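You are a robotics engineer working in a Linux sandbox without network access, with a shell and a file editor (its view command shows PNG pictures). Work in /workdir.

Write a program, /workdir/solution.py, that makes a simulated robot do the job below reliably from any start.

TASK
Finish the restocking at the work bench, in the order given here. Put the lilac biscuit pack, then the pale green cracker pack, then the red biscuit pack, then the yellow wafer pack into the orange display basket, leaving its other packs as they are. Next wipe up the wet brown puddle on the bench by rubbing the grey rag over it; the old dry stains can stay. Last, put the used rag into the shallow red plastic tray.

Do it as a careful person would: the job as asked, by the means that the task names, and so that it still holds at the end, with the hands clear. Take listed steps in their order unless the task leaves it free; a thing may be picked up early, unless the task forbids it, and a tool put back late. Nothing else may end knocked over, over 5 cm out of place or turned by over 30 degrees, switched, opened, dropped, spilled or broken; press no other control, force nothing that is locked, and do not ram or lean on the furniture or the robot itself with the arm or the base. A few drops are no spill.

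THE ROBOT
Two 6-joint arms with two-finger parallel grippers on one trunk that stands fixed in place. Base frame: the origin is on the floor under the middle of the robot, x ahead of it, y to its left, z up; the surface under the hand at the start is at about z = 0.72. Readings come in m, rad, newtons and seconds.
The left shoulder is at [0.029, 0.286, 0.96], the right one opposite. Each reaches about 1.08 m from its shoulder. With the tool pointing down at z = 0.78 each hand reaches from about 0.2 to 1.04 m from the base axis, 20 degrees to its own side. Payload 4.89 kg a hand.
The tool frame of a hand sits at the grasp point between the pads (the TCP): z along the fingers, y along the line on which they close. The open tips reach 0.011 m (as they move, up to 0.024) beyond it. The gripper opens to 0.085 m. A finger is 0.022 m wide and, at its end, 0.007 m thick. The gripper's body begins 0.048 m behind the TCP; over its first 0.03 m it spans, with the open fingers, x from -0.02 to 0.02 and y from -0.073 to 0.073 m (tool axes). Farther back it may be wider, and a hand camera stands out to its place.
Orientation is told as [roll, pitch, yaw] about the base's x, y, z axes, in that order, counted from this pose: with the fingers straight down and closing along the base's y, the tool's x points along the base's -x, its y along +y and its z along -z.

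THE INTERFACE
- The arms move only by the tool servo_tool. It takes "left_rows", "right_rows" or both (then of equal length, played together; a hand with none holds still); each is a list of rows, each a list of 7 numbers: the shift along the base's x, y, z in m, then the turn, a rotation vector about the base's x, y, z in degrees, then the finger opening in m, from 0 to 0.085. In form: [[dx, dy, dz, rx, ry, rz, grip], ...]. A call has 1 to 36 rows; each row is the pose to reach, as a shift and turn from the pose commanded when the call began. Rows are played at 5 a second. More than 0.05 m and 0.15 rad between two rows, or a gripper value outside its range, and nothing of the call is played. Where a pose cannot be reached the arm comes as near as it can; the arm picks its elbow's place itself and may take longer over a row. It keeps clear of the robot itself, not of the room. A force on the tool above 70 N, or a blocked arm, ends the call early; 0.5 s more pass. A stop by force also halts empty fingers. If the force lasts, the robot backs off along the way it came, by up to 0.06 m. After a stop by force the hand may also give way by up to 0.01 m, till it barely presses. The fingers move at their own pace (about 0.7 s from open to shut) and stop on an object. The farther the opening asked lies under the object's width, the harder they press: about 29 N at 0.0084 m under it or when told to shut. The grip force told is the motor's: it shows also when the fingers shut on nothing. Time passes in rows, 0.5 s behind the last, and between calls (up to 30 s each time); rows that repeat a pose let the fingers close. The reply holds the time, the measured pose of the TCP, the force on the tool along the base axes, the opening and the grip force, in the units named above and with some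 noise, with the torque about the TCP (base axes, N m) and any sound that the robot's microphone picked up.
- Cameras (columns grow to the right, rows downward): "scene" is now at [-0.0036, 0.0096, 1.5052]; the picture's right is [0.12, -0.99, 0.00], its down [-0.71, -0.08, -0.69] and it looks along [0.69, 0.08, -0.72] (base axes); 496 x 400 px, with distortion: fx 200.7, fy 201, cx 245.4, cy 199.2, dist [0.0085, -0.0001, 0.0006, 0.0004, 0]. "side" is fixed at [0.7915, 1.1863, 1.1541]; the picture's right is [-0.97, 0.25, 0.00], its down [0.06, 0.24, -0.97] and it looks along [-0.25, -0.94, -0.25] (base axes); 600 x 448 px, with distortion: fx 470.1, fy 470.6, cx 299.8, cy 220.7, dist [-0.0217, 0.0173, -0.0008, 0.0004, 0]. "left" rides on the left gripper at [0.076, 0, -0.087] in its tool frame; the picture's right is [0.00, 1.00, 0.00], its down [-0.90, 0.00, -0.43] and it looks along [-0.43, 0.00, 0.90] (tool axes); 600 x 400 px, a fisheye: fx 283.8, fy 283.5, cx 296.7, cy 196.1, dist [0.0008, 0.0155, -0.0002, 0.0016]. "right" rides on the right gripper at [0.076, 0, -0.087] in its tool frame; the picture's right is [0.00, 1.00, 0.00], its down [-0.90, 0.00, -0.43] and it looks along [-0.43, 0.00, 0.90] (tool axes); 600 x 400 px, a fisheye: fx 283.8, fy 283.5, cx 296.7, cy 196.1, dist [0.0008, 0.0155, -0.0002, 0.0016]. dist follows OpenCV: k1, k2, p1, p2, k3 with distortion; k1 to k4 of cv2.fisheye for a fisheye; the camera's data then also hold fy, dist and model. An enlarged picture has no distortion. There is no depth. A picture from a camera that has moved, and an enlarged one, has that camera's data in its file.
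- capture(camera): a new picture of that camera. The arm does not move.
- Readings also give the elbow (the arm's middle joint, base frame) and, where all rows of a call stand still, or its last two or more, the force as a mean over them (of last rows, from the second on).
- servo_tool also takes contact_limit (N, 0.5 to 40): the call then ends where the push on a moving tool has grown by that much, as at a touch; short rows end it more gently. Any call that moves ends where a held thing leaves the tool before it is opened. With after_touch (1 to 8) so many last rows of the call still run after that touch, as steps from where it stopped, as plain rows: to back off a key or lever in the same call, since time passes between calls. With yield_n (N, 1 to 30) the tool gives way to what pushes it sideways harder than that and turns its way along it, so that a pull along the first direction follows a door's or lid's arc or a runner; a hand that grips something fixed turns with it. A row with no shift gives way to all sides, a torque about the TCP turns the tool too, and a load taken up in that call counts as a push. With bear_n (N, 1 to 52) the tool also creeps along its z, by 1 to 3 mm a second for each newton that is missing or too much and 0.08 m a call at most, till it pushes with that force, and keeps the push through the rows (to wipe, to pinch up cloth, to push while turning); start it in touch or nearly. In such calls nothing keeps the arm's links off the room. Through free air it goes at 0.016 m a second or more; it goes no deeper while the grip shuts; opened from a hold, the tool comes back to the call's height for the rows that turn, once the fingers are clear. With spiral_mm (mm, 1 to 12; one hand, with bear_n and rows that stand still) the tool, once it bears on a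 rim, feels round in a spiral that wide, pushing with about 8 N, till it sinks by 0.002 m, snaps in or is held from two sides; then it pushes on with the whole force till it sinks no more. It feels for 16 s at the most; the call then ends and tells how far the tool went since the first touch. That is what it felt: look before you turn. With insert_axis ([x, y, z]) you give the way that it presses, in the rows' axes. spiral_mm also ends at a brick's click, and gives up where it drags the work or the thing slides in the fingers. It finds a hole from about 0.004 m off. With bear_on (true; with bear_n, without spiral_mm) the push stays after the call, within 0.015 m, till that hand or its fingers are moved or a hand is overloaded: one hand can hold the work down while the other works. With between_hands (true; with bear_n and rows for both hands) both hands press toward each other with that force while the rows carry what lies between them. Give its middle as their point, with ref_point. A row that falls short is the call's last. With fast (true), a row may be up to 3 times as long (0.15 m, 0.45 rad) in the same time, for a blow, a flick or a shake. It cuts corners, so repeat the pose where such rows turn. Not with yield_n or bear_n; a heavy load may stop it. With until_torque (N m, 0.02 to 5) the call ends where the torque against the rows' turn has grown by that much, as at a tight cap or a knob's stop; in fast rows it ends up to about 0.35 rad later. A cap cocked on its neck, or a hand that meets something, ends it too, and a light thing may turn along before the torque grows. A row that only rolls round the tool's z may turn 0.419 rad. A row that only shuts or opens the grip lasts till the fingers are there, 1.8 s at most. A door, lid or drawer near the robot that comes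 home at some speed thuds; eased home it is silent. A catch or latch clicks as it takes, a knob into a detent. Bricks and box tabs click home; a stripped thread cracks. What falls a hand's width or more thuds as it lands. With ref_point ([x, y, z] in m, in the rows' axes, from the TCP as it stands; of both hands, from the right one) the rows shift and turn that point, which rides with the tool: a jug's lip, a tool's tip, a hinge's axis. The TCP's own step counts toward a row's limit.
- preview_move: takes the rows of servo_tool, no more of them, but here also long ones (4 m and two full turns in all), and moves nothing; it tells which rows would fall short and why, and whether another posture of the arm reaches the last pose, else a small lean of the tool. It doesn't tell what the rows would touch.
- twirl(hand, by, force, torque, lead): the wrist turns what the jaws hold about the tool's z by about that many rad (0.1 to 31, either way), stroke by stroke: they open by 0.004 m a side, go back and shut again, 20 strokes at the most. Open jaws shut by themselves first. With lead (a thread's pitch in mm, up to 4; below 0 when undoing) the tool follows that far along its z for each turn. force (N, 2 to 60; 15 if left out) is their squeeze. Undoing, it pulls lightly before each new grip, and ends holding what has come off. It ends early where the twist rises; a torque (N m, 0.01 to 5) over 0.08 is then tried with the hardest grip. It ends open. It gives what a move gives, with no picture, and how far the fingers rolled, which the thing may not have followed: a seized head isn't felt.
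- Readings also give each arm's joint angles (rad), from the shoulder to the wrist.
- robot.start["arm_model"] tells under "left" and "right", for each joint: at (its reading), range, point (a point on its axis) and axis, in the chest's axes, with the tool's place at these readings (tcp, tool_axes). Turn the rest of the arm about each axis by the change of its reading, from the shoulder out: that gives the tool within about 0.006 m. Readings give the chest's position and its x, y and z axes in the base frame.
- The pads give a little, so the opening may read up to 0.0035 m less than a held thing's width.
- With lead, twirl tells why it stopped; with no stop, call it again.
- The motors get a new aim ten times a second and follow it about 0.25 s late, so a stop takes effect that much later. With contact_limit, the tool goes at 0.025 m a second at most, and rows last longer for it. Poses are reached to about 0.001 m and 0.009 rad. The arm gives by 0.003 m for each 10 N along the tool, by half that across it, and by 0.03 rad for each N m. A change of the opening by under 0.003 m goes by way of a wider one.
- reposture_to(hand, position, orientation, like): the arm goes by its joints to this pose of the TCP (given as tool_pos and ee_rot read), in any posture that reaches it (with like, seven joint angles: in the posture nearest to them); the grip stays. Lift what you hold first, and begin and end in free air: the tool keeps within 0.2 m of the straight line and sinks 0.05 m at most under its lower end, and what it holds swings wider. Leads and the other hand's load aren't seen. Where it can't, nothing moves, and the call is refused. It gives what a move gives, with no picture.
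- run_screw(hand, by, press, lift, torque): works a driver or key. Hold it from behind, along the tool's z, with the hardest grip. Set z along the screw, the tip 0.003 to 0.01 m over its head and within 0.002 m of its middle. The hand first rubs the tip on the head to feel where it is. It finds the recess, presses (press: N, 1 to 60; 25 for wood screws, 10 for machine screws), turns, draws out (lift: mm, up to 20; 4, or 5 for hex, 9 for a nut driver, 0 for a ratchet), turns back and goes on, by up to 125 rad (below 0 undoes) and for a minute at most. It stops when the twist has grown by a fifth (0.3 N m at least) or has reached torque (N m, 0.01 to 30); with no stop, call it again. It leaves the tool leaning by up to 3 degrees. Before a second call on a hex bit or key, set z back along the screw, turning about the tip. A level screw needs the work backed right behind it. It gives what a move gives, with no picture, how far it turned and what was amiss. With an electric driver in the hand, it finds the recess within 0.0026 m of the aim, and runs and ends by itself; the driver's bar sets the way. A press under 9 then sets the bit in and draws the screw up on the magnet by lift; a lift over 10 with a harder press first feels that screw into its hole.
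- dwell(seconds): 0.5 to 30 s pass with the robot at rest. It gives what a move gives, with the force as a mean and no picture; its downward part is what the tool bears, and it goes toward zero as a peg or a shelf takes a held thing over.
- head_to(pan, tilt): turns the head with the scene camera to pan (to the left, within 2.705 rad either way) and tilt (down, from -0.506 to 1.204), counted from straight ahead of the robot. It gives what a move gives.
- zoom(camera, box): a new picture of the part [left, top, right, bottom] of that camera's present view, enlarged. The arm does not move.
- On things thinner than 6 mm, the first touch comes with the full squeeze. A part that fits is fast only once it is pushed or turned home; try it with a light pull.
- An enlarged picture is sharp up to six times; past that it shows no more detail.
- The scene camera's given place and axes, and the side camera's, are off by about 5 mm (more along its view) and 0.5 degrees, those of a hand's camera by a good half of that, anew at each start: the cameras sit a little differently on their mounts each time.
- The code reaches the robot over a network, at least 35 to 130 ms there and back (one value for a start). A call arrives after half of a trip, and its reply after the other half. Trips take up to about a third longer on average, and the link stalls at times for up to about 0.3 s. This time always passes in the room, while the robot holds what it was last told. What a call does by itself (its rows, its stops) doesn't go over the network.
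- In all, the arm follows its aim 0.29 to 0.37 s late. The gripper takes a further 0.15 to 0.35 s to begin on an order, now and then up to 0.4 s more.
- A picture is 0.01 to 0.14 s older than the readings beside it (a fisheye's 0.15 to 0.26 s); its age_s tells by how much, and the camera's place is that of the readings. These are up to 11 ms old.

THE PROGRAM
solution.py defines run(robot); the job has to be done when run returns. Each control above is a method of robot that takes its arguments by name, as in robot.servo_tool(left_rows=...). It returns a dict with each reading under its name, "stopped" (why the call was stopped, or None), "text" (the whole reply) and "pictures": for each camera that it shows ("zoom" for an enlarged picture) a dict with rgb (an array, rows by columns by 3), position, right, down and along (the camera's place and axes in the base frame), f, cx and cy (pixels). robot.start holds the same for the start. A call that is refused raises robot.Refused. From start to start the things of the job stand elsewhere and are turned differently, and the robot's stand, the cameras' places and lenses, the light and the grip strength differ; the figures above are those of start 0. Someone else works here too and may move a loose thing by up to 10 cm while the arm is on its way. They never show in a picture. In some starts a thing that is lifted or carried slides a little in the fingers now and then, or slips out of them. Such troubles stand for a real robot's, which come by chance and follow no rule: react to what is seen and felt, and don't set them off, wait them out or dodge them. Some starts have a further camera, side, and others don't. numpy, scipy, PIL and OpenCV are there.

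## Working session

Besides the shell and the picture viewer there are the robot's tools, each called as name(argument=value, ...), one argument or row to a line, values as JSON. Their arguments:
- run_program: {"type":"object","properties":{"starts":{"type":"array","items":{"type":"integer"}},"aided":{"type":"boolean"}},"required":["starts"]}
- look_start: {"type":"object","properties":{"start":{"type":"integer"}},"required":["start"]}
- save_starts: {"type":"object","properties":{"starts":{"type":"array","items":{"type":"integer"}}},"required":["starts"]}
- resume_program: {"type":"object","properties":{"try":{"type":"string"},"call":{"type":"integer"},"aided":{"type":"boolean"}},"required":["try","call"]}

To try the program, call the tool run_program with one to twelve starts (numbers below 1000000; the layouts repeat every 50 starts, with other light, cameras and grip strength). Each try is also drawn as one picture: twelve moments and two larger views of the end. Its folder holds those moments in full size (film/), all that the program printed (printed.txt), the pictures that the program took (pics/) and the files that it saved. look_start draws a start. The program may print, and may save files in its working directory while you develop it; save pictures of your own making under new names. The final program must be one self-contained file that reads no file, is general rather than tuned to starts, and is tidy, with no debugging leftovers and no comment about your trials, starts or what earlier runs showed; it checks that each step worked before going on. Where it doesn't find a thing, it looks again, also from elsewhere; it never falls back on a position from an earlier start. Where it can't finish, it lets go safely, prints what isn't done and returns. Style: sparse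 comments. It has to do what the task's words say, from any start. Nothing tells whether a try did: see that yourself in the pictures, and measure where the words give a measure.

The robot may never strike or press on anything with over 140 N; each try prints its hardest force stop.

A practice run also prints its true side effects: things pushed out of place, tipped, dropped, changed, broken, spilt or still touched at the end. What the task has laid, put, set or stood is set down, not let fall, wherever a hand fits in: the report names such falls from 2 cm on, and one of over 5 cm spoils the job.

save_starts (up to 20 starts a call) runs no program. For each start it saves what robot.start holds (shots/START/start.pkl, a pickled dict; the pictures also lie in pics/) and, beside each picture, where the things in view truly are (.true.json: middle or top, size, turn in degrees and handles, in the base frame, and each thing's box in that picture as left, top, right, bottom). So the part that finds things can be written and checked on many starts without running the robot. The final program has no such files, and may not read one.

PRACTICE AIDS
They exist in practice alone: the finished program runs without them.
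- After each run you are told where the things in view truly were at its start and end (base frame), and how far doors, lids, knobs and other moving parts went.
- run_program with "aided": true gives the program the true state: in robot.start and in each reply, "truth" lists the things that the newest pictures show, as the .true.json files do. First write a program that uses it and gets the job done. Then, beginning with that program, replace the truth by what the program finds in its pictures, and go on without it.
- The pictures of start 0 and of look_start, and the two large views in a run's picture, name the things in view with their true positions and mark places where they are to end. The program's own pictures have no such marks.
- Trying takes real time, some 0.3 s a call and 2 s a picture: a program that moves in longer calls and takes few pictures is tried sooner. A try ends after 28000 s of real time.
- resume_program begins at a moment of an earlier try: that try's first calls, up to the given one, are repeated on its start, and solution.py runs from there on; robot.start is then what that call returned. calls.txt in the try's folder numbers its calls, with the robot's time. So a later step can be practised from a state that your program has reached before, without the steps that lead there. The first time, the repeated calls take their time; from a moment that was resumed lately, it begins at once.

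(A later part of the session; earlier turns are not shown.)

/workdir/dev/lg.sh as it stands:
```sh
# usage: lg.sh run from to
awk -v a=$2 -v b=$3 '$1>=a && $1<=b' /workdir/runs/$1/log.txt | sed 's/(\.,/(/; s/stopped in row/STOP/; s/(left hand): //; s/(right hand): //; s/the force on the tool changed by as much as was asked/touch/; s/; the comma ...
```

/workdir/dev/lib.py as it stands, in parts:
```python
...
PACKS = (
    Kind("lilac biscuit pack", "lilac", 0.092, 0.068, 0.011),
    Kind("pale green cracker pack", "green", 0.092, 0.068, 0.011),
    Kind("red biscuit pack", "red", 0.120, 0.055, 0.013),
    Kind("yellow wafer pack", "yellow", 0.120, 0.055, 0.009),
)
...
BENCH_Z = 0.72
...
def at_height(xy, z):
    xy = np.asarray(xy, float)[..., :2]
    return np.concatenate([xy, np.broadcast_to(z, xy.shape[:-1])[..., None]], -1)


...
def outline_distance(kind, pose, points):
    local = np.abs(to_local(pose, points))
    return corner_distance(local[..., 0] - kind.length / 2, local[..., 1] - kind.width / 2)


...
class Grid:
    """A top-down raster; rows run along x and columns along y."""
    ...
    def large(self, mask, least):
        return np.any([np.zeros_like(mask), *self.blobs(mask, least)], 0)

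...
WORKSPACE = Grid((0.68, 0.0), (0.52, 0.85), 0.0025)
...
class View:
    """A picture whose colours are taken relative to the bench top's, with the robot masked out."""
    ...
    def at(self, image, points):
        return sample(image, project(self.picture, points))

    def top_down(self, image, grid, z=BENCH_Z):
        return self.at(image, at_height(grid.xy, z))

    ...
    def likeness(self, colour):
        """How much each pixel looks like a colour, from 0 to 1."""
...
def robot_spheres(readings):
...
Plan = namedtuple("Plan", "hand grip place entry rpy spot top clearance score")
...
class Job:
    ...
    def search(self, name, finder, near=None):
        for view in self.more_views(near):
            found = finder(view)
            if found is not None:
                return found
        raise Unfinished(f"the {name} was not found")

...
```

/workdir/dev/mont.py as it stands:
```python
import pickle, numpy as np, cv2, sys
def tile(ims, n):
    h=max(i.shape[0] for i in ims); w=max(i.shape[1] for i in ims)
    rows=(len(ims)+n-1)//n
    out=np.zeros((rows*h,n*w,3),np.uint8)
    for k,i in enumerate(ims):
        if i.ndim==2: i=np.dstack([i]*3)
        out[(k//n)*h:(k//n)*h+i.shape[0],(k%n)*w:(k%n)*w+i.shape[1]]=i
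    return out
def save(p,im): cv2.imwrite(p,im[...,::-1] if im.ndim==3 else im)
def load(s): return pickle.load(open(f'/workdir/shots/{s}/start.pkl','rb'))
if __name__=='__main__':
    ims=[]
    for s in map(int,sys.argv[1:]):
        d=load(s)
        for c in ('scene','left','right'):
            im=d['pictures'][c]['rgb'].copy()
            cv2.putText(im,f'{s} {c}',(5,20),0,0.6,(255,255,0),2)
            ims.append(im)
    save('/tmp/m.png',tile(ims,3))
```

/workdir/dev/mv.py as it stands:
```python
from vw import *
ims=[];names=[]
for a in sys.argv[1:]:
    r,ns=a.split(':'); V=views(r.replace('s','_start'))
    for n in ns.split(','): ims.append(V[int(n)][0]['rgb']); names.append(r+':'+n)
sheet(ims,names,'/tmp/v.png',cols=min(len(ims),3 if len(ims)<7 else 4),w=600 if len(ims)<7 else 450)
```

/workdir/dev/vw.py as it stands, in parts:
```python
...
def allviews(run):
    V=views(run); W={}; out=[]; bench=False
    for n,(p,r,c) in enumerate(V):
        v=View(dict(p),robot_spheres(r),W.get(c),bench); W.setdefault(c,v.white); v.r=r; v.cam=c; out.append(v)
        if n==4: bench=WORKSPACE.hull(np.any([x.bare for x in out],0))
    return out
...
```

```bash
cd /workdir && cat > dev/dr.sh <<'E'
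# what happened after each forced drop / slip
sh /workdir/dev/lg.sh $1 0 5000 ${2:-150} | awk '/FORCED|left the tool/{on=1} on{print} /lay \(.*-> True/{on=0} /take_rag|find_puddle/{on=0}' | grep -v "plan (\|inhand\|has_moved\|grip_in_hand\|refine_basket" | grep -v "  play [a-z]* [0-9]*  " | sed 's/Plan([^)]*)/P/'
E
for s in 13 12 34; do echo == $s; sh dev/dr.sh 012_start$s; done
```

```text
== 13
 130.1 FORCED DROP red
 140.0 find_on_bench (V18,red,0.4500,.) -> None
 147.5 find_in_basket (V19,red,[1.011 -0.082 1.568]) -> ([0.944 -0.071 0.726],0.7514,1.0000,2.6237)
 147.5 locate (red) -> ([0.944 -0.071 0.726],0.7514,1.0000,2.6237)
 166.5 find_in_basket (V20,red,[1.011 -0.082 1.568]) -> ([0.944 -0.070 0.709],0.7454,0.9846,2.7309)
 171.5   play right 5 {'contact_limit': 4} [0.945 -0.070 0.769] [0.004 0.230 -2.431] err0 F [-0.9, -0.1, 0.2] w 0.0772 0.0
 171.5 find_in_basket (V21,red,[1.011 -0.082 1.568]) -> ([0.943 -0.070 0.702],0.7454,0.7564,2.1680)
 174.9 pick (red,P) -> (0.2288,-0.0058)
 183.1   play right 9 {'contact_limit': 2.5} [0.960 -0.053 0.771] [0.065 0.321 -2.601] err6 F [-1.3, -0.4, 1.4] w 0.0559 34.7 STOP 9 touch
 183.1 lower (right,P) -> -0.0057
 187.4 shows_at (V23,red,[0.961 -0.054 3.668],0.7638) -> True
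 187.4 lay (red,P(0.2288,-0.0058)) -> True
== 12
  75.8 FORCED DROP green
  85.6 find_on_bench (V12,green,0.4500,.) -> None
  93.0 find_in_basket (V13,green,[0.959 -0.082 1.564]) -> ([0.931 -0.048 1.014],0.7260,0.9933,2.6329)
  93.0 locate (green) -> ([0.931 -0.048 1.014],0.7260,0.9933,2.6329)
 111.2 find_in_basket (V14,green,[0.959 -0.082 1.564]) -> ([0.933 -0.050 1.018],0.7312,0.9524,2.6651)
 115.5   play right 5 {'contact_limit': 4} [0.930 -0.053 0.752] [0.003 0.276 -2.122] err1 F [0.1, -0.4, 0.1] w 0.0852 0.1
 115.5 find_in_basket (V15,green,[0.959 -0.082 1.564]) -> ([0.932 -0.049 1.003],0.7320,0.7928,2.2716)
 119.0 pick (green,P) -> (0.2792,0.0003)
 127.1   play right 9 {'contact_limit': 2.5} [0.950 -0.048 0.756] [-0.005 0.277 -1.979] err10 F [-0.2, 0.8, 0.8] w 0.0677 40.1 STOP 9 touch
 127.1 lower (right,P) -> -0.0019
 131.7 shows_at (V17,green,[0.952 -0.043 4.303],0.7480) -> True
 131.7 lay (green,P(0.2792,0.0003)) -> True
 199.5 FORCED DROP yellow
 207.6 find_on_bench (V24,yellow,0.4500,.) -> None
 214.9 find_in_basket (V25,yellow,[0.959 -0.082 1.566]) -> ([0.878 -0.083 2.400],0.7372,0.9393,2.3381)
 214.9 locate (yellow) -> ([0.878 -0.083 2.400],0.7372,0.9393,2.3381)
 214.9 way_out (yellow,arr(417, 681)) -> [0.046 0.039 0.000]
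 214.9 press_pose (yellow,[0.046 0.039 0.000]) -> (-0.0016,right,[0.882 -0.114 0.771],[-0.119 0.088 2.056])
 214.9 slide_pack (yellow) -> False
 232.3 find_puddle (V26) -> arr(589, 2)
== 34
  41.0 FORCED DROP lilac
  50.4 find_on_bench (V8,lilac,0.4500,.) -> ([1.000 -0.468 0.259],0.7200,0.5164,0.8533)
  50.4 locate (lilac) -> ([1.000 -0.468 0.259],0.7200,0.5164,0.8533)
  60.8 find_on_bench (V9,lilac,0.4500,.) -> None
  60.8 pick (lilac,P) -> None
  72.4 find_on_bench (V10,lilac,0.4500,.) -> ([0.999 -0.468 0.246],0.7200,0.5082,0.8401)
  72.4 locate (lilac) -> ([0.999 -0.468 0.246],0.7200,0.5082,0.8401)
  80.5 find_on_bench (V11,lilac,0.4500,.) -> None
  80.5 pick (lilac,P) -> None
  89.0 find_on_bench (V12,lilac,0.4500,.) -> ([0.998 -0.466 3.283],0.7200,0.4668,0.8035)
  89.0 locate (lilac) -> ([0.998 -0.466 3.283],0.7200,0.4668,0.8035)
  96.9 find_on_bench (V13,lilac,0.4500,.) -> None
  96.9 pick (lilac,P) -> None
 105.4 find_on_bench (V14,lilac,0.4500,.) -> ([1.000 -0.468 0.251],0.7200,0.5134,0.8349)
 105.4 locate (lilac) -> ([1.000 -0.468 0.251],0.7200,0.5134,0.8349)
 113.1 find_on_bench (V15,lilac,0.4500,.) -> None
 113.1 pick (lilac,P) -> None
 121.7 find_on_bench (V16,lilac,0.4500,.) -> ([0.999 -0.468 0.249],0.7200,0.5176,0.8536)
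 121.7 locate (lilac) -> ([0.999 -0.468 0.249],0.7200,0.5176,0.8536)
 133.0 find_on_bench (V17,lilac,0.4500,.) -> ([0.997 -0.761 3.155],0.7200,0.5115,1.3318)
 133.0 pick (lilac,P) -> None
 143.2 find_on_bench (V18,lilac,0.4500,.) -> ([1.037 -0.754 1.662],0.7200,0.6498,1.4329)
 143.2 pick (lilac,P) -> None
 146.3 way_out (lilac,arr(417, 681)) -> [-0.077 0.064 0.000]
 146.3 press_pose (lilac,[-0.077 0.064 0.000]) -> (0.0200,right,[1.028 -0.716 0.757],[-0.127 -0.545 -0.483])
 159.0 find_on_bench (V19,lilac,0.4500,.) -> None
 163.7   play right 18 {'contact_limit': 3} [1.029 -0.715 0.746] [-0.120 -0.548 -0.487] err9 F [0.4, 0.2, 1.7] w 0.0 22.6 STOP 18 touch
 168.4   play right 20 {'bear_n': 3} [0.963 -0.661 0.746] [-0.122 -0.579 -0.491] err15 F [10.0, -6.2, 21.6] w 0.0 22.3
 173.9 find_on_bench (V20,lilac,0.4500,.) -> ([1.012 -0.502 3.201],0.7200,0.5974,1.4183)
 176.4 slide_pack (lilac) -> True
 188.2 find_on_bench (V21,lilac,0.4500,.) -> ([0.997 -0.767 3.151],0.7200,0.6076,1.4274)
 188.2 pick (lilac,P) -> None
 198.3 find_on_bench (V22,lilac,0.4500,.) -> None
 198.3 pick (lilac,P) -> None
 210.1 find_on_bench (V23,lilac,0.4500,.) -> None
 215.5 find_in_basket (V24,lilac,[0.907 -0.048 3.056]) -> ([0.878 -0.018 3.146],0.7260,1.0000,2.4187)
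 215.5 locate (lilac) -> ([0.878 -0.018 3.146],0.7260,1.0000,2.4187)
 225.1 find_in_basket (V25,lilac,[0.907 -0.048 3.056]) -> ([0.876 -0.019 3.150],0.7260,1.0000,2.5866)
 229.8   play right 5 {'contact_limit': 4} [0.875 -0.019 0.745] [0.004 -0.070 0.005] err0 F [-0.5, -0.4, -0.1] w 0.085 0.0
 229.8 find_in_basket (V26,lilac,[0.907 -0.048 3.056]) -> ([0.875 -0.019 3.140],0.7260,0.9707,2.3876)
 233.2 pick (lilac,P) -> (-0.0670,0.0009)
 241.2   play right 9 {'contact_limit': 2.5} [0.882 -0.035 0.745] [0.002 -0.066 -0.040] err12 F [0.5, -0.2, 0.2] w 0.0674 27.9 STOP 8 touch
 241.2 lower (right,P) -> 0.0002
 245.5 shows_at (V28,lilac,[0.884 -0.034 -0.041],0.7372) -> True
 245.5 lay (lilac,P(-0.0670,0.0009)) -> True
```

```bash
cd /workdir && for s in 2 3 11 13 34 35; do echo == $s; sh dev/lg.sh 012_start$s 0 5000 130 | sed 's/Plan([^)]*)/P/' | grep "FORCED\|left the tool\|locate\|shows_at\|Lost\|slide_pack" | uniq -f1 -w 22; done
```

```text
== 2
  66.9 shows_at (V11,lilac,[0.952 -0.045 4.281],0.7370) -> True
  98.2 FORCED DROP green
 113.9 locate (green) -> ([0.880 -0.047 0.375],0.7260,0.9577,1.9030)
 113.9 slide_pack (green) -> False
 152.9 FORCED DROP red
 168.0 locate (red) -> ([0.968 -0.092 0.216],0.7454,0.9990,2.6514)
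 201.8 slide_pack (red) -> True
 233.4 shows_at (V25,red,[0.957 -0.046 -0.072],0.7609) -> True
 258.4 lay (yellow,P(-0.3800,-0.0242)) RAISED Lost()
 266.5 locate (yellow) -> ([0.690 -0.148 2.770],0.7200,0.6672,1.3294)
 302.2 shows_at (V32,yellow,[0.996 0.032 -0.059],0.7400) -> True
== 3
  64.3 FORCED DROP lilac
  72.4 locate (lilac) -> ([0.993 -0.461 -0.137],0.7200,0.4807,0.9327)
 105.2 slide_pack (lilac) -> True
 117.9 locate (lilac) -> ([0.955 -0.038 1.923],0.7260,0.9623,2.2852)
 141.5 slide_pack (lilac) -> True
 179.2 shows_at (V21,lilac,[0.948 -0.053 2.260],0.7370) -> True
 215.3 shows_at (V25,green,[0.932 -0.050 -0.996],0.7500) -> True
 248.1 shows_at (V29,red,[0.938 -0.051 0.549],0.7630) -> True
 280.9 FORCED DROP yellow
 296.7 locate (yellow) -> ([0.978 0.054 3.128],0.7260,0.9800,2.6248)
 296.7 slide_pack (yellow) -> False
== 11
  50.6 FORCED DROP lilac
  61.1 locate (lilac) -> ([1.076 -0.377 3.452],0.7200,0.5982,1.0667)
 112.3 slide_pack (lilac) -> True
 128.8 locate (lilac) -> ([0.952 0.056 1.875],0.7260,0.8879,2.0975)
 169.2 shows_at (V18,lilac,[0.959 0.044 1.848],0.7370) -> True
 205.5 shows_at (V22,green,[0.960 0.044 -1.299],0.7481) -> True
 233.4 FORCED DROP red
 254.0 locate (red) -> ([0.931 0.051 0.003],0.7514,1.0000,2.6474)
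 283.7 shows_at (V30,red,[0.962 0.041 3.605],0.7611) -> True
 318.3 shows_at (V35,yellow,[1.035 0.131 -0.172],0.7350) -> True
== 13
  65.0 shows_at (V11,lilac,[0.971 -0.058 -1.542],0.7370) -> True
  99.3 shows_at (V15,green,[0.963 -0.059 1.590],0.7508) -> True
 130.1 FORCED DROP red
 147.5 locate (red) -> ([0.944 -0.071 0.726],0.7514,1.0000,2.6237)
 187.4 shows_at (V23,red,[0.961 -0.054 3.668],0.7638) -> True
 228.7 locate (yellow) -> ([0.704 -0.020 2.421],0.7200,0.9293,1.8714)
 259.7 shows_at (V30,yellow,[0.965 -0.055 3.643],0.7728) -> True
== 34
  41.0 FORCED DROP lilac
  50.4 locate (lilac) -> ([1.000 -0.468 0.259],0.7200,0.5164,0.8533)
  72.4 locate (lilac) -> ([0.999 -0.468 0.246],0.7200,0.5082,0.8401)
 105.4 locate (lilac) -> ([1.000 -0.468 0.251],0.7200,0.5134,0.8349)
 121.7 locate (lilac) -> ([0.999 -0.468 0.249],0.7200,0.5176,0.8536)
 176.4 slide_pack (lilac) -> True
 215.5 locate (lilac) -> ([0.878 -0.018 3.146],0.7260,1.0000,2.4187)
 245.5 shows_at (V28,lilac,[0.884 -0.034 -0.041],0.7372) -> True
 269.8 locate (green) -> ([0.502 -0.212 0.184],0.7200,0.9900,2.1694)
 298.5 shows_at (V35,green,[0.884 -0.033 -0.078],0.7482) -> True
 329.6 shows_at (V39,red,[0.797 0.009 4.453],0.7390) -> True
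 360.6 shows_at (V43,yellow,[0.798 0.011 4.430],0.7488) -> True
== 35
  45.8 FORCED DROP lilac
  53.2 locate (lilac) -> ([1.038 -0.447 0.277],0.7200,0.5581,0.9593)
  96.0 slide_pack (lilac) -> True
 103.8 locate (lilac) -> ([0.947 -0.421 3.119],0.7200,0.5761,1.1653)
 227.5 shows_at (V28,lilac,[0.915 0.046 0.104],0.7370) -> True
 271.9 shows_at (V34,green,[0.925 -0.053 0.115],0.7418) -> True
 335.0 shows_at (V40,red,[0.903 0.047 3.193],0.7554) -> True
 367.6 FORCED DROP yellow
 380.9 locate (yellow) -> ([0.916 -0.075 0.670],0.7402,0.9975,2.6608)
 410.2 lower (right,P) RAISED Lost()
 410.2 lay (yellow,P(-0.1175,0.0116)) RAISED Lost()
 426.4 locate (yellow) -> ([0.919 -0.035 2.534],0.7454,0.9974,2.6831)
 471.6 shows_at (V53,yellow,[0.926 -0.053 4.403],0.7508) -> True
```

```bash
cd /workdir/dev && for s in 2 3 12; do grep "find_in_basket" ../runs/012_start$s/log.txt | cut -c1-130; done; grep "find_in_basket" ../runs/012_start35/log.txt | head -3 | cut -c1-130;
```

```text
 113.9 find_in_basket (V15,green,[0.959 -0.084 1.567]) -> ([0.880 -0.047 0.375],0.7260,0.9577,1.9030)
 168.0 find_in_basket (V19,red,[0.959 -0.084 1.567]) -> ([0.968 -0.092 0.216],0.7454,0.9990,2.6514)
 186.5 find_in_basket (V20,red,[0.959 -0.084 1.567]) -> ([0.971 -0.091 0.215],0.7372,0.8281,2.3658)
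 199.0 find_in_basket (V21,red,[0.959 -0.084 1.567]) -> ([0.965 -0.054 0.411],0.7372,0.8973,2.4305)
 211.3 find_in_basket (V22,red,[0.959 -0.084 1.567]) -> ([0.965 -0.053 0.422],0.7372,0.9837,2.6659)
 216.0 find_in_basket (V23,red,[0.959 -0.084 1.567]) -> ([0.963 -0.053 0.429],0.7372,0.9938,2.6121)
 117.9 find_in_basket (V15,lilac,[0.967 -0.084 1.551]) -> ([0.955 -0.038 1.923],0.7260,0.9623,2.2852)
 126.1 find_in_basket (V16,lilac,[0.967 -0.084 1.551]) -> ([0.950 -0.036 1.926],0.7260,0.7178,1.9197)
 138.4 find_in_basket (V17,lilac,[0.967 -0.084 1.551]) -> ([0.933 -0.043 1.928],0.7260,0.7597,1.9641)
 158.1 find_in_basket (V18,lilac,[0.967 -0.084 1.551]) -> ([0.933 -0.042 1.927],0.7260,0.9705,2.4027)
 162.8 find_in_basket (V19,lilac,[0.967 -0.084 1.551]) -> ([0.933 -0.042 1.916],0.7260,0.8584,2.1907)
 296.7 find_in_basket (V33,yellow,[0.968 -0.084 1.549]) -> ([0.978 0.054 3.128],0.7260,0.9800,2.6248)
  93.0 find_in_basket (V13,green,[0.959 -0.082 1.564]) -> ([0.931 -0.048 1.014],0.7260,0.9933,2.6329)
 111.2 find_in_basket (V14,green,[0.959 -0.082 1.564]) -> ([0.933 -0.050 1.018],0.7312,0.9524,2.6651)
 115.5 find_in_basket (V15,green,[0.959 -0.082 1.564]) -> ([0.932 -0.049 1.003],0.7320,0.7928,2.2716)
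 214.9 find_in_basket (V25,yellow,[0.959 -0.082 1.566]) -> ([0.878 -0.083 2.400],0.7372,0.9393,2.3381)
 193.6 find_in_basket (V24,lilac,[0.944 -0.001 3.137]) -> ([0.910 0.035 2.818],0.7260,0.9999,2.4373)
 207.5 find_in_basket (V25,lilac,[0.944 -0.001 3.137]) -> ([0.910 0.033 2.814],0.7260,0.9962,2.5900)
 211.6 find_in_basket (V26,lilac,[0.944 -0.001 3.137]) -> ([0.910 0.034 2.814],0.7260,0.9902,2.6069)
```

```bash
cd /workdir/dev && python3 mv.py 012s2:15,19 012s3:15,33 012s12:25 012s13:19
```

```text
(no output)
```

View /tmp/v.png

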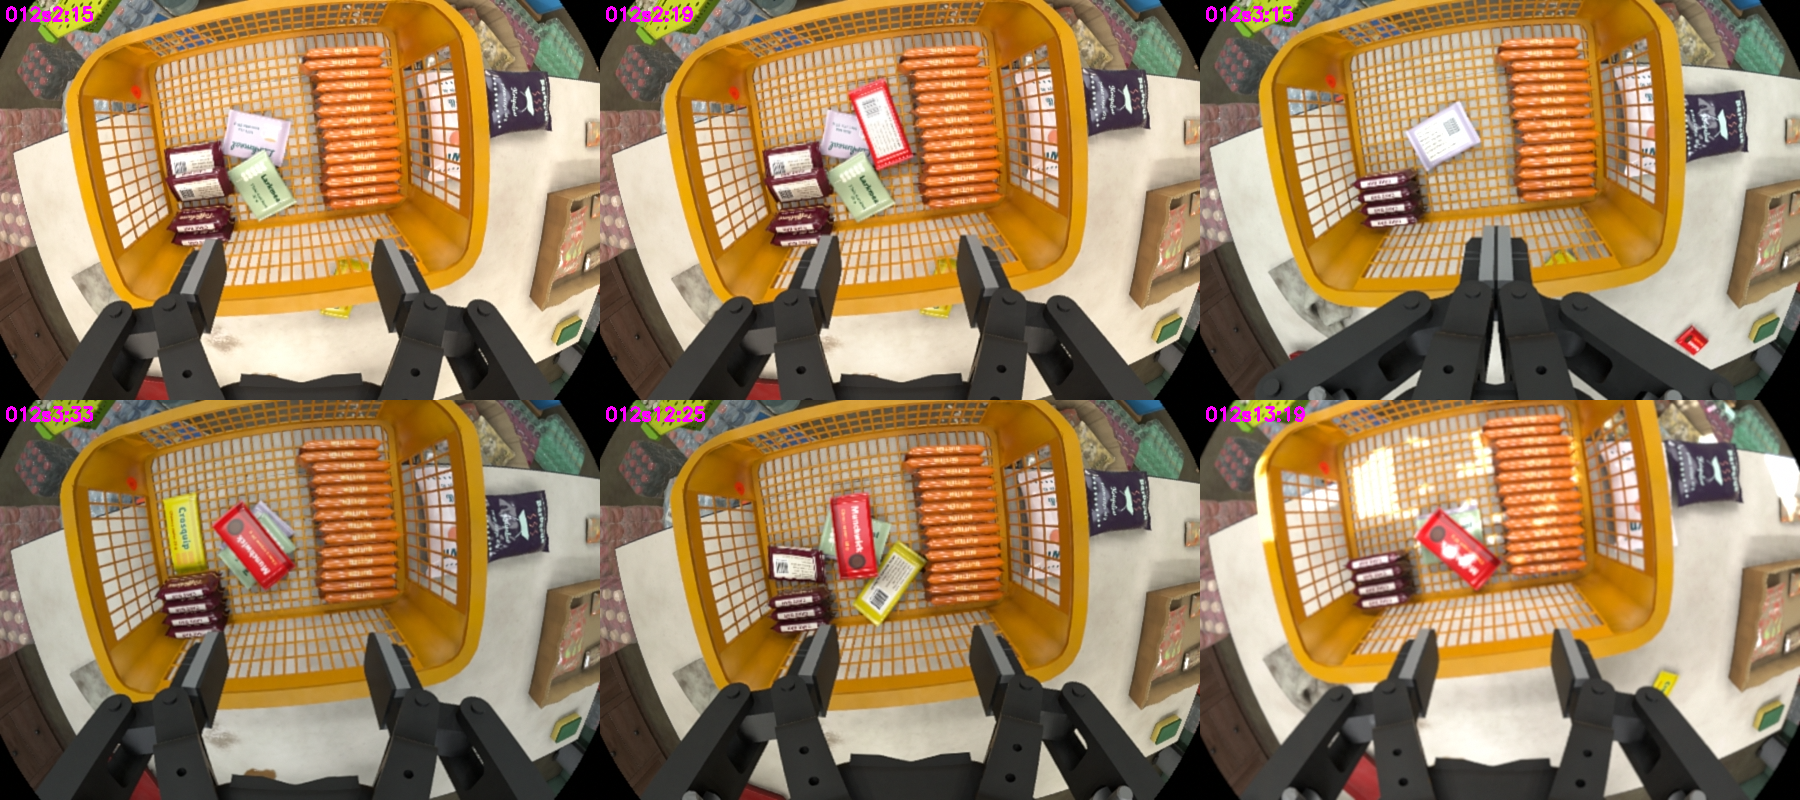

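```bash
cd /workdir && for f in runs/*/log.txt; do grep "left the tool" $f | sed "s|^|$(echo $f | cut -d/ -f2) |" | cut -c1-120; done; for s in 010_start34 010_start9 010_start2 012_start2; do grep "locate" runs/$s/log.txt | sed "s/^/$s/"; done; sh dev/lg.sh 012_start35 395 430 170 | sed 's/Plan([^)]*)/P/'
```

```text
009_start2  104.2   play right 15  [0.588 -0.101 0.945] [-0.071 0.000 0.246] err16 F [1.2, -0.3, -0.9] w 0.0001 23.8 hea
009_start2  408.0   play right 36 {'contact_limit': 2.5} [0.907 -0.064 0.885] [-0.070 0.374 2.780] err127 F [-0.9, 0.2, 
009_start4   94.5   play left 21  [0.830 0.045 0.948] [-0.087 -0.345 0.314] err173 F [1.2, -0.1, -1.3] w 0.0001 26.5 hea
009_start4  213.3   play left 20  [0.739 -0.016 0.948] [-0.025 0.335 -1.131] err2 F [0.7, -0.2, -0.5] w 0.0002 26.6 hear
010_start34  111.2   play left 24  [0.318 -0.206 0.913] [0.003 -0.067 -1.878] err585 F [0.9, -1.1, -0.4] w 0.0137 1.4 st
010_start34  181.3   play right 20  [0.618 -0.450 0.921] [-0.002 0.136 -0.513] err423 F [-0.1, -0.7, -0.9] w 0.0 22.1 st
010_start9   68.9   play right 22  [0.627 -0.267 0.961] [-0.038 -0.250 1.295] err345 F [-0.7, -0.3, 0.4] w 0.0 18.1 hear
012_start13  221.3   play right 22  [0.812 -0.093 0.953] [-0.013 0.239 0.368] err3 F [0.4, -0.4, 0.6] w 0.0028 1.7 heard
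012_start2  258.4   play left 18  [0.724 -0.104 0.964] [0.012 -0.368 -0.293] err267 F [0.0, -0.7, 0.9] w 0.0 23.6 heard:
012_start34  263.4   play right 21  [0.617 -0.207 0.959] [-0.061 -0.105 0.012] err272 F [-1.7, 0.2, 1.5] w 0.0 11.3 hear
010_start34 121.4 locate (.,red) -> ([0.326 -0.188 0.605],0.7200,1.0000,2.2913)
010_start34 188.2 locate (.,yellow) -> ([0.599 -0.444 2.442],0.7200,0.9204,1.7884)
010_start9  75.6 locate (.,green) -> ([0.494 -0.330 1.112],0.7200,0.9687,2.0349)
012_start2 113.9 locate (.,green) -> ([0.880 -0.047 0.375],0.7260,0.9577,1.9030)
012_start2 168.0 locate (.,red) -> ([0.968 -0.092 0.216],0.7454,0.9990,2.6514)
012_start2 266.5 locate (.,yellow) -> ([0.690 -0.148 2.770],0.7200,0.6672,1.3294)
 395.6   play right 4  [0.925 -0.071 0.783] [-0.004 -0.117 0.665] err0 F [-0.3, -0.8, 0.4] w 0.0777 0.0
 397.3   play right 5 {'contact_limit': 4} [0.926 -0.071 0.763] [-0.004 -0.117 0.665] err0 F [0.6, 0.3, 0.6] w 0.0777 0.0
 397.3 find_in_basket (V46,yellow,[0.944 -0.001 3.137]) -> ([0.919 -0.077 0.665],0.7372,0.9105,2.3404)
 400.8   play right 2  [0.926 -0.071 0.763] [-0.004 -0.117 0.665] err0 F [0.1, 0.0, -0.2] w 0.0531 40.6
 400.8 pick (yellow,P) -> (-0.1175,0.0116)
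 405.5   play right 20  [0.900 -0.065 0.950] [0.068 -0.133 -0.609] err1 F [-0.1, -1.0, 0.0] w 0.0531 40.7
 405.5 inhand ([-0.004 0.001 0.005],0,0.8282,2.2114)
 405.5 grip_in_hand (V47,yellow,(-0.1175,0.0116),[0.900 -0.065 0.950],[0.068 -0.133 -0.609]) -> (-0.1175,0.0156)
 405.5 basket_has_moved (V47,[0.944 -0.001 3.137]) -> False
 408.4   play right 9  [0.919 -0.057 0.791] [0.068 -0.133 -0.609] err1 F [0.7, -0.8, -0.8] w 0.0531 40.4
 410.2   play right 9 {'contact_limit': 2.5} [0.921 -0.056 0.774] [0.066 -0.131 -0.609] err20 F [0.8, 0.3, 0.3] w 0.0338 1.8 STOP 6 touch
 410.2 lower (right,P) RAISED Lost()
 410.2 lay (yellow,P(-0.1175,0.0116)) RAISED Lost()
 412.0   play right 2  [0.921 -0.056 0.775] [0.068 -0.133 -0.609] err1 F [0.3, 0.4, -0.2] w 0.0547 0.1
 414.7   play right 10  [0.907 -0.062 0.944] [0.068 -0.133 -0.609] err1 F [1.2, 0.7, 0.4] w 0.0547 0.1
 419.8   play right 22  [0.469 -0.559 1.070] [0.003 0.000 0.002] err1 F [-0.2, -0.3, 0.0] w 0.0547 0.1
 420.9 find_on_bench (V48,yellow,0.4500,.) -> None
 426.4   play right 21  [0.849 -0.046 1.044] [0.002 0.199 -1.577] err1 F [0.1, -0.1, -0.4] w 0.0547 0.2
 426.4 refine_basket (V49,[0.944 -0.001 3.137]) -> ([0.944 -0.001 3.139],0.8866)
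 426.4 find_in_basket (V49,yellow,[0.944 -0.001 3.139]) -> ([0.919 -0.035 2.534],0.7454,0.9974,2.6831)
 426.4 locate (yellow) -> ([0.919 -0.035 2.534],0.7454,0.9974,2.6831)
 426.4 plan (left,yellow) -> P
 426.4 plan (right,yellow) -> P
```

```bash
cd /workdir/dev && cat > t9.py <<'E'
import glob,re,numpy as np
rows=[]
for f in sorted(glob.glob('/workdir/runs/01[02]*/log.txt')):
    for l in open(f):
        m=re.search(r'find_on_bench \(V(\d+),(\w+),([\d.]+),\.\) -> \(\[(\S+) (\S+) (\S+)\],0.7200,([\d.]+),([\d.]+)',l)
        if m and float(m[7])<0.72: rows.append((m[2],float(m[7]),float(m[8]),float(m[4]),float(m[5]),f.split('/')[3],m[1]))
for r in sorted(rows): print(*r)
E
python3 t9.py;  python3 mv.py 012s34:8,17,18,20 012s10:13 012s35:14
```

```text
lilac 0.4644 1.1329 1.024 -0.464 012_start3 11
lilac 0.4668 0.8035 0.998 -0.466 012_start34 12
lilac 0.4807 0.9327 0.993 -0.461 012_start3 10
lilac 0.4996 1.1043 1.04 -0.467 012_start35 10
lilac 0.5082 0.8401 0.999 -0.468 012_start34 10
lilac 0.5115 1.3318 0.997 -0.761 012_start34 17
lilac 0.5134 0.8349 1.0 -0.468 012_start34 14
lilac 0.5164 0.8533 1.0 -0.468 012_start34 8
lilac 0.5176 0.8536 0.999 -0.468 012_start34 16
lilac 0.5201 1.109 1.033 -0.437 012_start10 10
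lilac 0.5232 1.1038 1.082 -0.4 012_start11 10
lilac 0.5452 0.9501 0.923 -0.315 012_start10 29
lilac 0.5481 0.9499 0.923 -0.315 012_start10 15
lilac 0.5496 0.9407 0.923 -0.315 012_start10 13
lilac 0.5555 0.9694 0.923 -0.315 012_start10 23
lilac 0.5561 0.9628 0.923 -0.315 012_start10 19
lilac 0.5567 0.9562 0.923 -0.315 012_start10 25
lilac 0.5571 0.9642 0.923 -0.315 012_start10 27
lilac 0.5581 0.9593 1.038 -0.447 012_start35 8
lilac 0.5598 0.9857 0.923 -0.315 012_start10 21
lilac 0.5605 0.9707 0.923 -0.315 012_start10 17
lilac 0.5712 1.1719 0.948 -0.421 012_start35 21
lilac 0.573 0.9906 0.923 -0.315 012_start10 31
lilac 0.5732 1.1884 0.948 -0.421 012_start35 17
lilac 0.5761 1.1653 0.947 -0.421 012_start35 13
lilac 0.5778 1.179 0.948 -0.421 012_start35 19
lilac 0.5791 1.1715 0.948 -0.421 012_start35 15
lilac 0.5974 1.4183 1.012 -0.502 012_start34 20
lilac 0.5982 1.0667 1.076 -0.377 012_start11 8
lilac 0.6076 1.4274 0.997 -0.767 012_start34 21
lilac 0.625 1.8505 0.542 -0.016 012_start2 7
lilac 0.6498 1.4329 1.037 -0.754 012_start34 18
lilac 0.6667 1.9545 0.714 -0.032 010_start9 6
red 0.4859 1.2396 0.554 -0.409 012_start35 36
yellow 0.6672 1.3294 0.69 -0.148 012_start2 28
```

View /tmp/v.png

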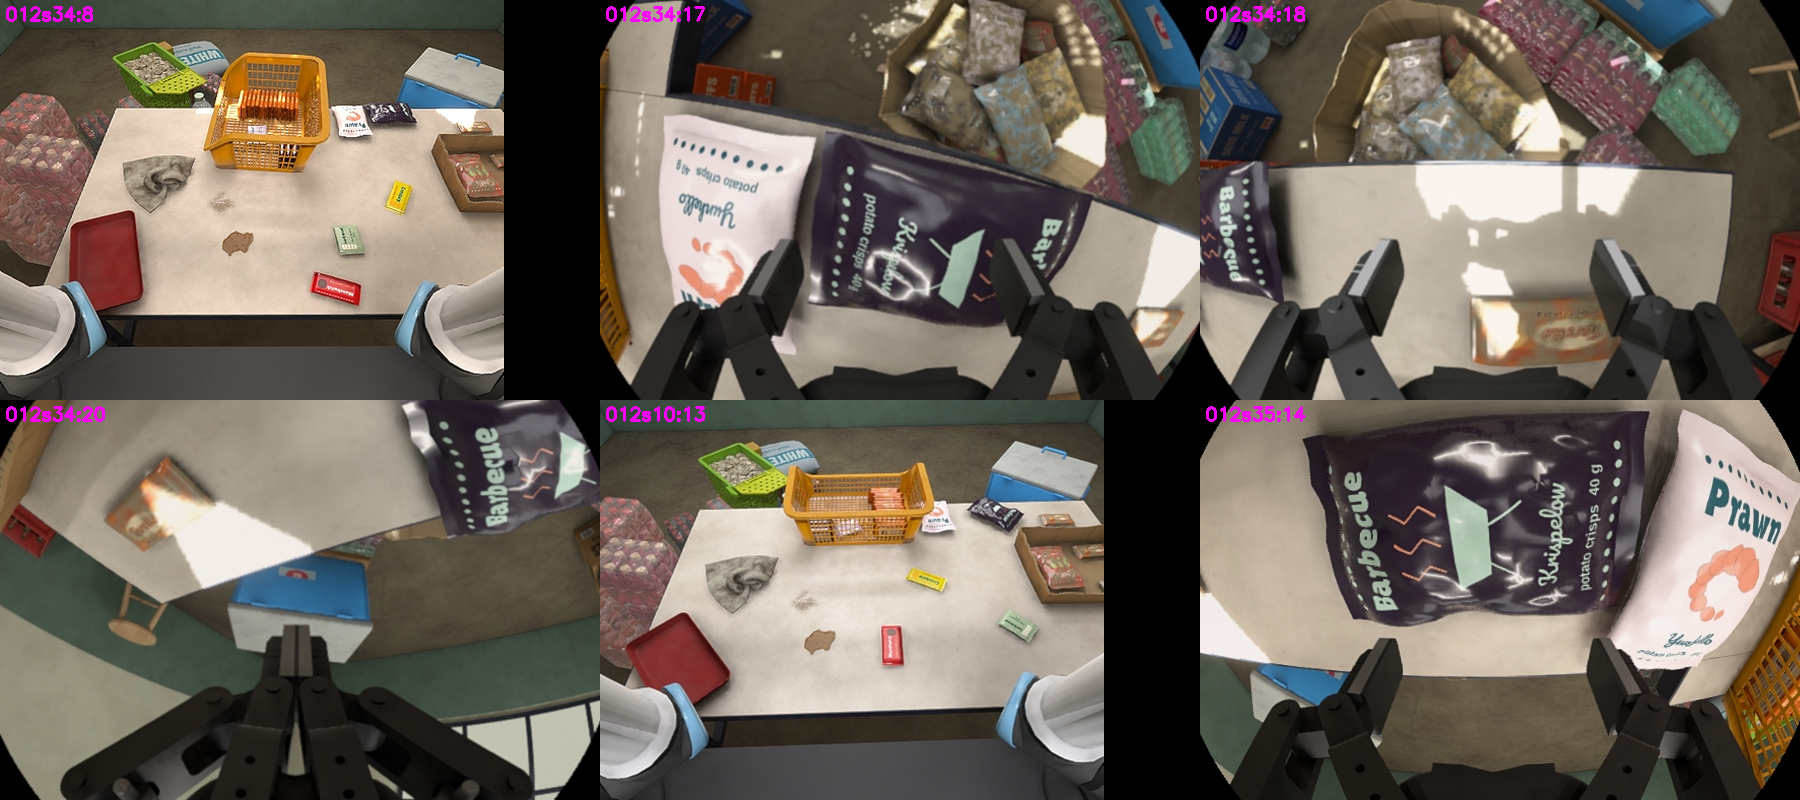

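```bash
cd /workdir/dev && cat > t9.py <<'E'
from vw import *
import glob,re
for run in sys.argv[1:]:
    V=allviews(run); out=[]
    for l in open(f'/workdir/runs/{run}/log.txt'):
        m=re.search(r'find_on_bench \(V(\d+),(lilac),([\d.]+),\.\) -> \(\[(\S+) (\S+) (\S+)\],0.7200,([\d.]+),([\d.]+)',l)
        if not m: continue
        v=V[int(m[1])]; pose=np.array([float(m[i]) for i in (4,5,6)]); k=PACKS[0]
        P=Grid(pose,0.09,0.002).xy; d=outline_distance(k,pose,P)
        inn=at_height(P[(d<-0.003)&(d>-0.01)],BENCH_Z+0.007); ring=at_height(P[(d>0.008)&(d<0.02)],BENCH_Z)
        ok=v.at(v.clear,ring)>0.99
        out.append('%s%s c%.2f v%.2f raw%.0f ringv%.2f bench%.2f'%('FALSE ' if pose[0]>0.9 else '',v.cam[0],float(m[7]),np.median(v.at(v.value,inn)),np.median(v.at(v.picture['rgb'].min(2),inn)),np.median(v.at(v.value,ring)[ok]),v.at(v.likeness('bench'),ring)[ok].mean()))
    print(run,' | '.join(out[:3]+out[3:][-5:]))
E
python3 t9.py 012_start34 012_start10 012_start35 012_start11 012_start13 010_start9 010_start6 010_start29 012_start2;  python3 mv.py 012s35:35,36,37 012s2:7,28 010s9:6
```

```text
012_start34 l c1.00 v1.11 raw174 ringv1.04 bench1.00 | r c1.00 v1.05 raw134 ringv0.95 bench1.00 | r c1.00 v0.86 raw121 ringv0.82 bench0.88 | FALSE s c0.52 v0.58 raw95 ringv0.44 bench0.15 | FALSE r c0.51 v1.56 raw230 ringv1.11 bench0.56 | FALSE r c0.65 v1.59 raw235 ringv0.96 bench0.61 | FALSE r c0.60 v0.63 raw88 ringv0.47 bench0.01 | FALSE r c0.61 v1.39 raw205 ringv0.92 bench0.55
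012_start10 l c1.00 v1.09 raw166 ringv1.06 bench1.00 | l c0.96 v1.05 raw140 ringv0.97 bench1.00 | l c1.00 v1.09 raw167 ringv1.00 bench1.00 | FALSE s c0.56 v1.18 raw228 ringv0.99 bench0.60 | FALSE s c0.56 v1.19 raw227 ringv0.99 bench0.60 | FALSE s c0.56 v1.19 raw227 ringv0.99 bench0.60 | FALSE s c0.55 v1.19 raw227 ringv0.99 bench0.60 | FALSE s c0.57 v1.19 raw228 ringv0.99 bench0.60
012_start35 l c1.00 v1.11 raw171 ringv1.05 bench1.00 | l c1.00 v1.07 raw165 ringv0.99 bench0.97 | l c0.99 v0.90 raw141 ringv0.91 bench0.88 | FALSE s c0.58 v0.61 raw107 ringv0.51 bench0.25 | FALSE s c0.58 v0.61 raw107 ringv0.53 bench0.27 | FALSE s c0.57 v0.61 raw106 ringv0.52 bench0.27 | FALSE s c0.58 v0.62 raw107 ringv0.52 bench0.27 | FALSE s c0.57 v0.61 raw106 ringv0.53 bench0.27
012_start11 l c0.98 v1.11 raw196 ringv1.05 bench1.00 | l c1.00 v1.02 raw174 ringv0.93 bench1.00 | l c0.94 v0.83 raw147 ringv0.94 bench0.92 | FALSE s c0.60 v0.64 raw112 ringv0.49 bench0.21 | FALSE s c0.52 v0.63 raw117 ringv0.46 bench0.06
012_start13 l c1.00 v1.11 raw201 ringv1.03 bench1.00 | r c1.00 v0.96 raw163 ringv0.90 bench0.95 | r c0.90 v1.09 raw181 ringv1.05 bench0.79 | r c1.00 v0.95 raw168 ringv0.91 bench0.99 | r c0.94 v0.81 raw138 ringv0.93 bench0.89
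010_start9 l c1.00 v1.10 raw171 ringv1.04 bench1.00 | r c0.67 v0.89 raw128 ringv0.92 bench1.00 | r c1.00 v1.02 raw155 ringv0.94 bench1.00 | r c0.95 v0.92 raw119 ringv0.88 bench0.90
010_start6 l c1.00 v1.17 raw191 ringv1.11 bench1.00 | l c1.00 v1.14 raw197 ringv1.07 bench1.00 | l c1.00 v1.04 raw156 ringv0.99 bench0.98
010_start29 l c1.00 v1.10 raw202 ringv1.01 bench1.00 | l c1.00 v1.16 raw191 ringv1.07 bench1.00 | l c0.93 v1.10 raw174 ringv1.10 bench0.99
012_start2 l c0.96 v1.17 raw174 ringv1.13 bench1.00 | r c1.00 v1.10 raw181 ringv1.03 bench1.00 | r c0.62 v0.87 raw134 ringv0.96 bench0.91 | r c1.00 v1.20 raw205 ringv1.04 bench0.98 | r c0.85 v1.03 raw179 ringv0.91 bench0.96
```

View /tmp/v.png

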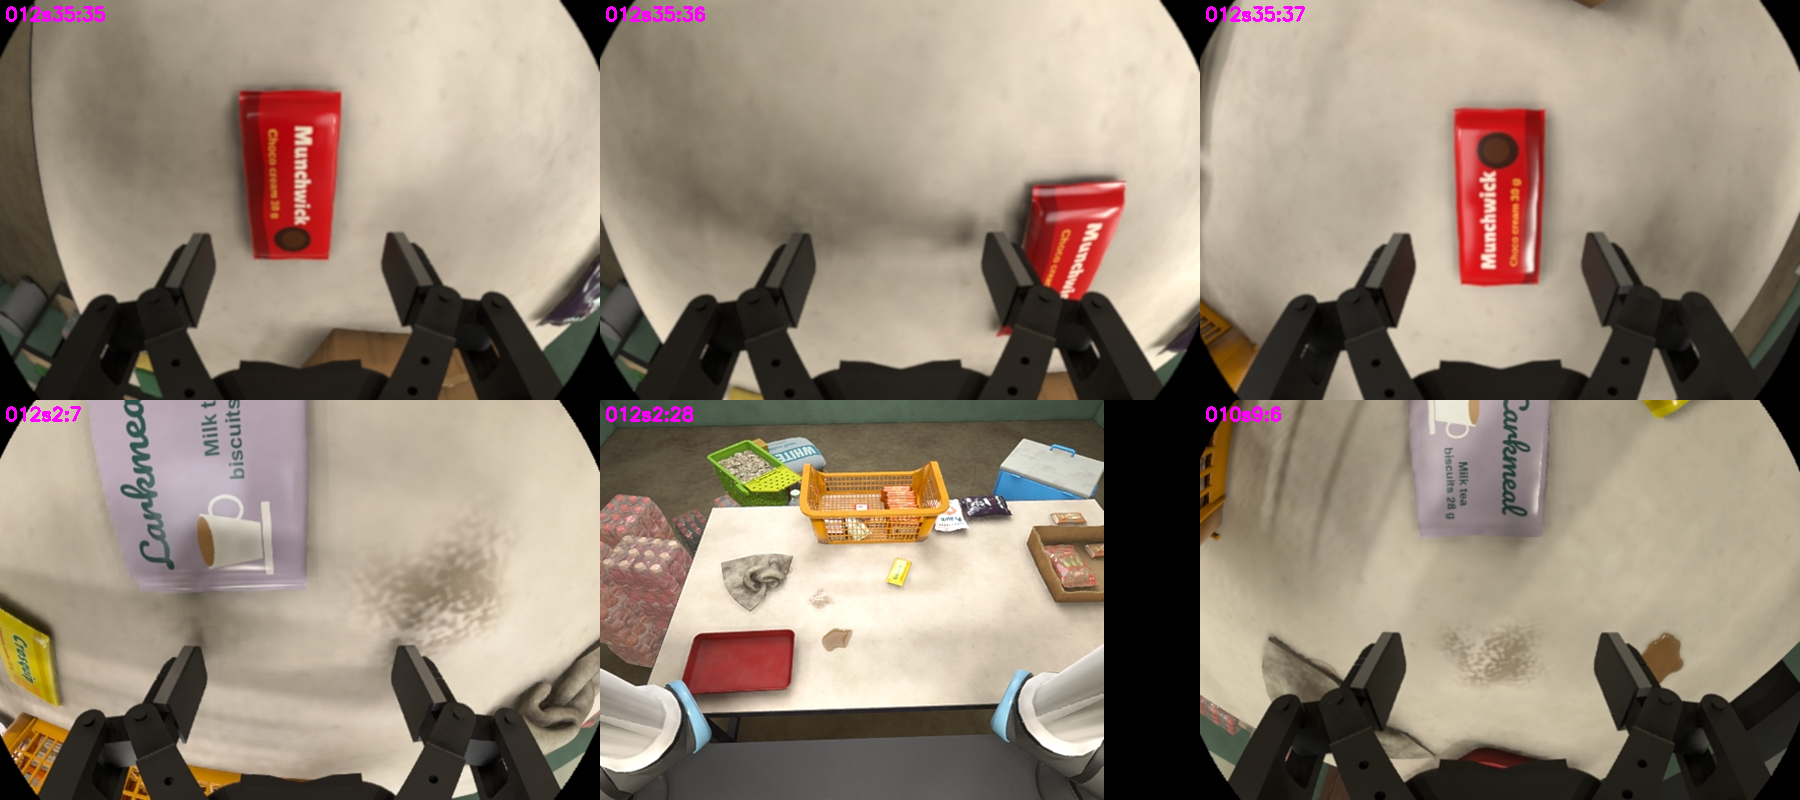

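```bash
cd /workdir/dev && cat > t9.py <<'E'
from vw import *
from mont import load
import os
ims=[];names=[]
S=sorted(int(x) for x in os.listdir('/workdir/shots'))
print(S)
acc=np.zeros(WORKSPACE.shape)
for s in S:
    d=load(s); out=[]
    for c in ('left','right'):
        v=View(dict(d['pictures'][c]),robot_spheres(d))
        sun=WORKSPACE.large((v.top_down(v.value,WORKSPACE)>1.27)&(v.top_down(v.sat,WORKSPACE)<0.25)&v.bench,0.0004)
        acc+=sun
        if sun.any(): p=WORKSPACE.xy[sun]; out.append(p[p[:,0].argmin()].round(2))
    print(s,*out,end=' | ')
Image.fromarray((np.clip(acc[::-1,::-1]/6,0,1)*255).astype(np.uint8)).save('/tmp/v.png')
E
python3 t9.py
```

```text
[0, 1, 2, 3, 4, 5, 6, 7, 8, 9, 10, 11, 12, 13, 14, 15, 16, 17, 18, 19, 20, 21, 22, 23, 24, 25, 26, 27, 28, 29, 30, 31, 32, 33, 34, 35, 36, 37, 38, 39]
0 [ 0.93 -0.28] [ 0.93 -0.31] | 1 [ 0.26 -0.09] [ 0.6  -0.02] | 2 [0.59 0.05] | 3 [ 0.67 -0.04] [ 0.87 -0.34] | 4 | 5 [ 0.59 -0.06] [ 0.58 -0.06] | 6 [ 0.55 -0.01] [0.58 0.02] | 7 [ 0.94 -0.34] | 8 [ 1.04 -0.28] | 9 [0.65 0.05] [ 0.99 -0.38] | 10 [ 0.88 -0.35] [ 0.88 -0.33] | 11 [0.67 0.07] [ 0.99 -0.29] | 12 [ 0.56 -0.05] [0.57 0.01] | 13 [ 1.04 -0.38] | 14 [ 0.55 -0.04] [ 0.56 -0.04] | 15 | 16 [ 0.82 -0.38] [ 0.82 -0.34] | 17 [ 1.03 -0.28] | 18 [0.64 0.03] [ 0.88 -0.38] | 19 [0.59 0.04] [ 0.82 -0.26] | 20 [ 0.88 -0.3 ] | 21 [ 0.62 -0.01] | 22 [ 0.51 -0.03] [ 0.51 -0.02] | 23 [ 1.05 -0.35] | 24 [0.55 0.01] [ 0.56 -0.02] | 25 [ 0.5  -0.32] | 26 [ 0.52 -0.02] [ 0.53 -0.02] | 27 [ 0.93 -0.34] | 28 [ 0.65 -0.09] [ 0.66 -0.08] | 29 [ 0.64 -0.24] | 30 [ 0.57 -0.03] [ 0.55 -0.07] | 31 [0.55 0.03] [0.57 0.07] | 32 [ 0.61 -0.05] [ 0.88 -0.36] | 33 | 34 [ 0.49 -0.1 ] [ 0.87 -0.36] | 35 [0.6  0.08] [ 0.87 -0.29] | 36 [ 0.6  -0.08] [ 0.88 -0.33] | 37 [ 0.58 -0.29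] | 38 [ 1.04 -0.34] | 39 | 
```

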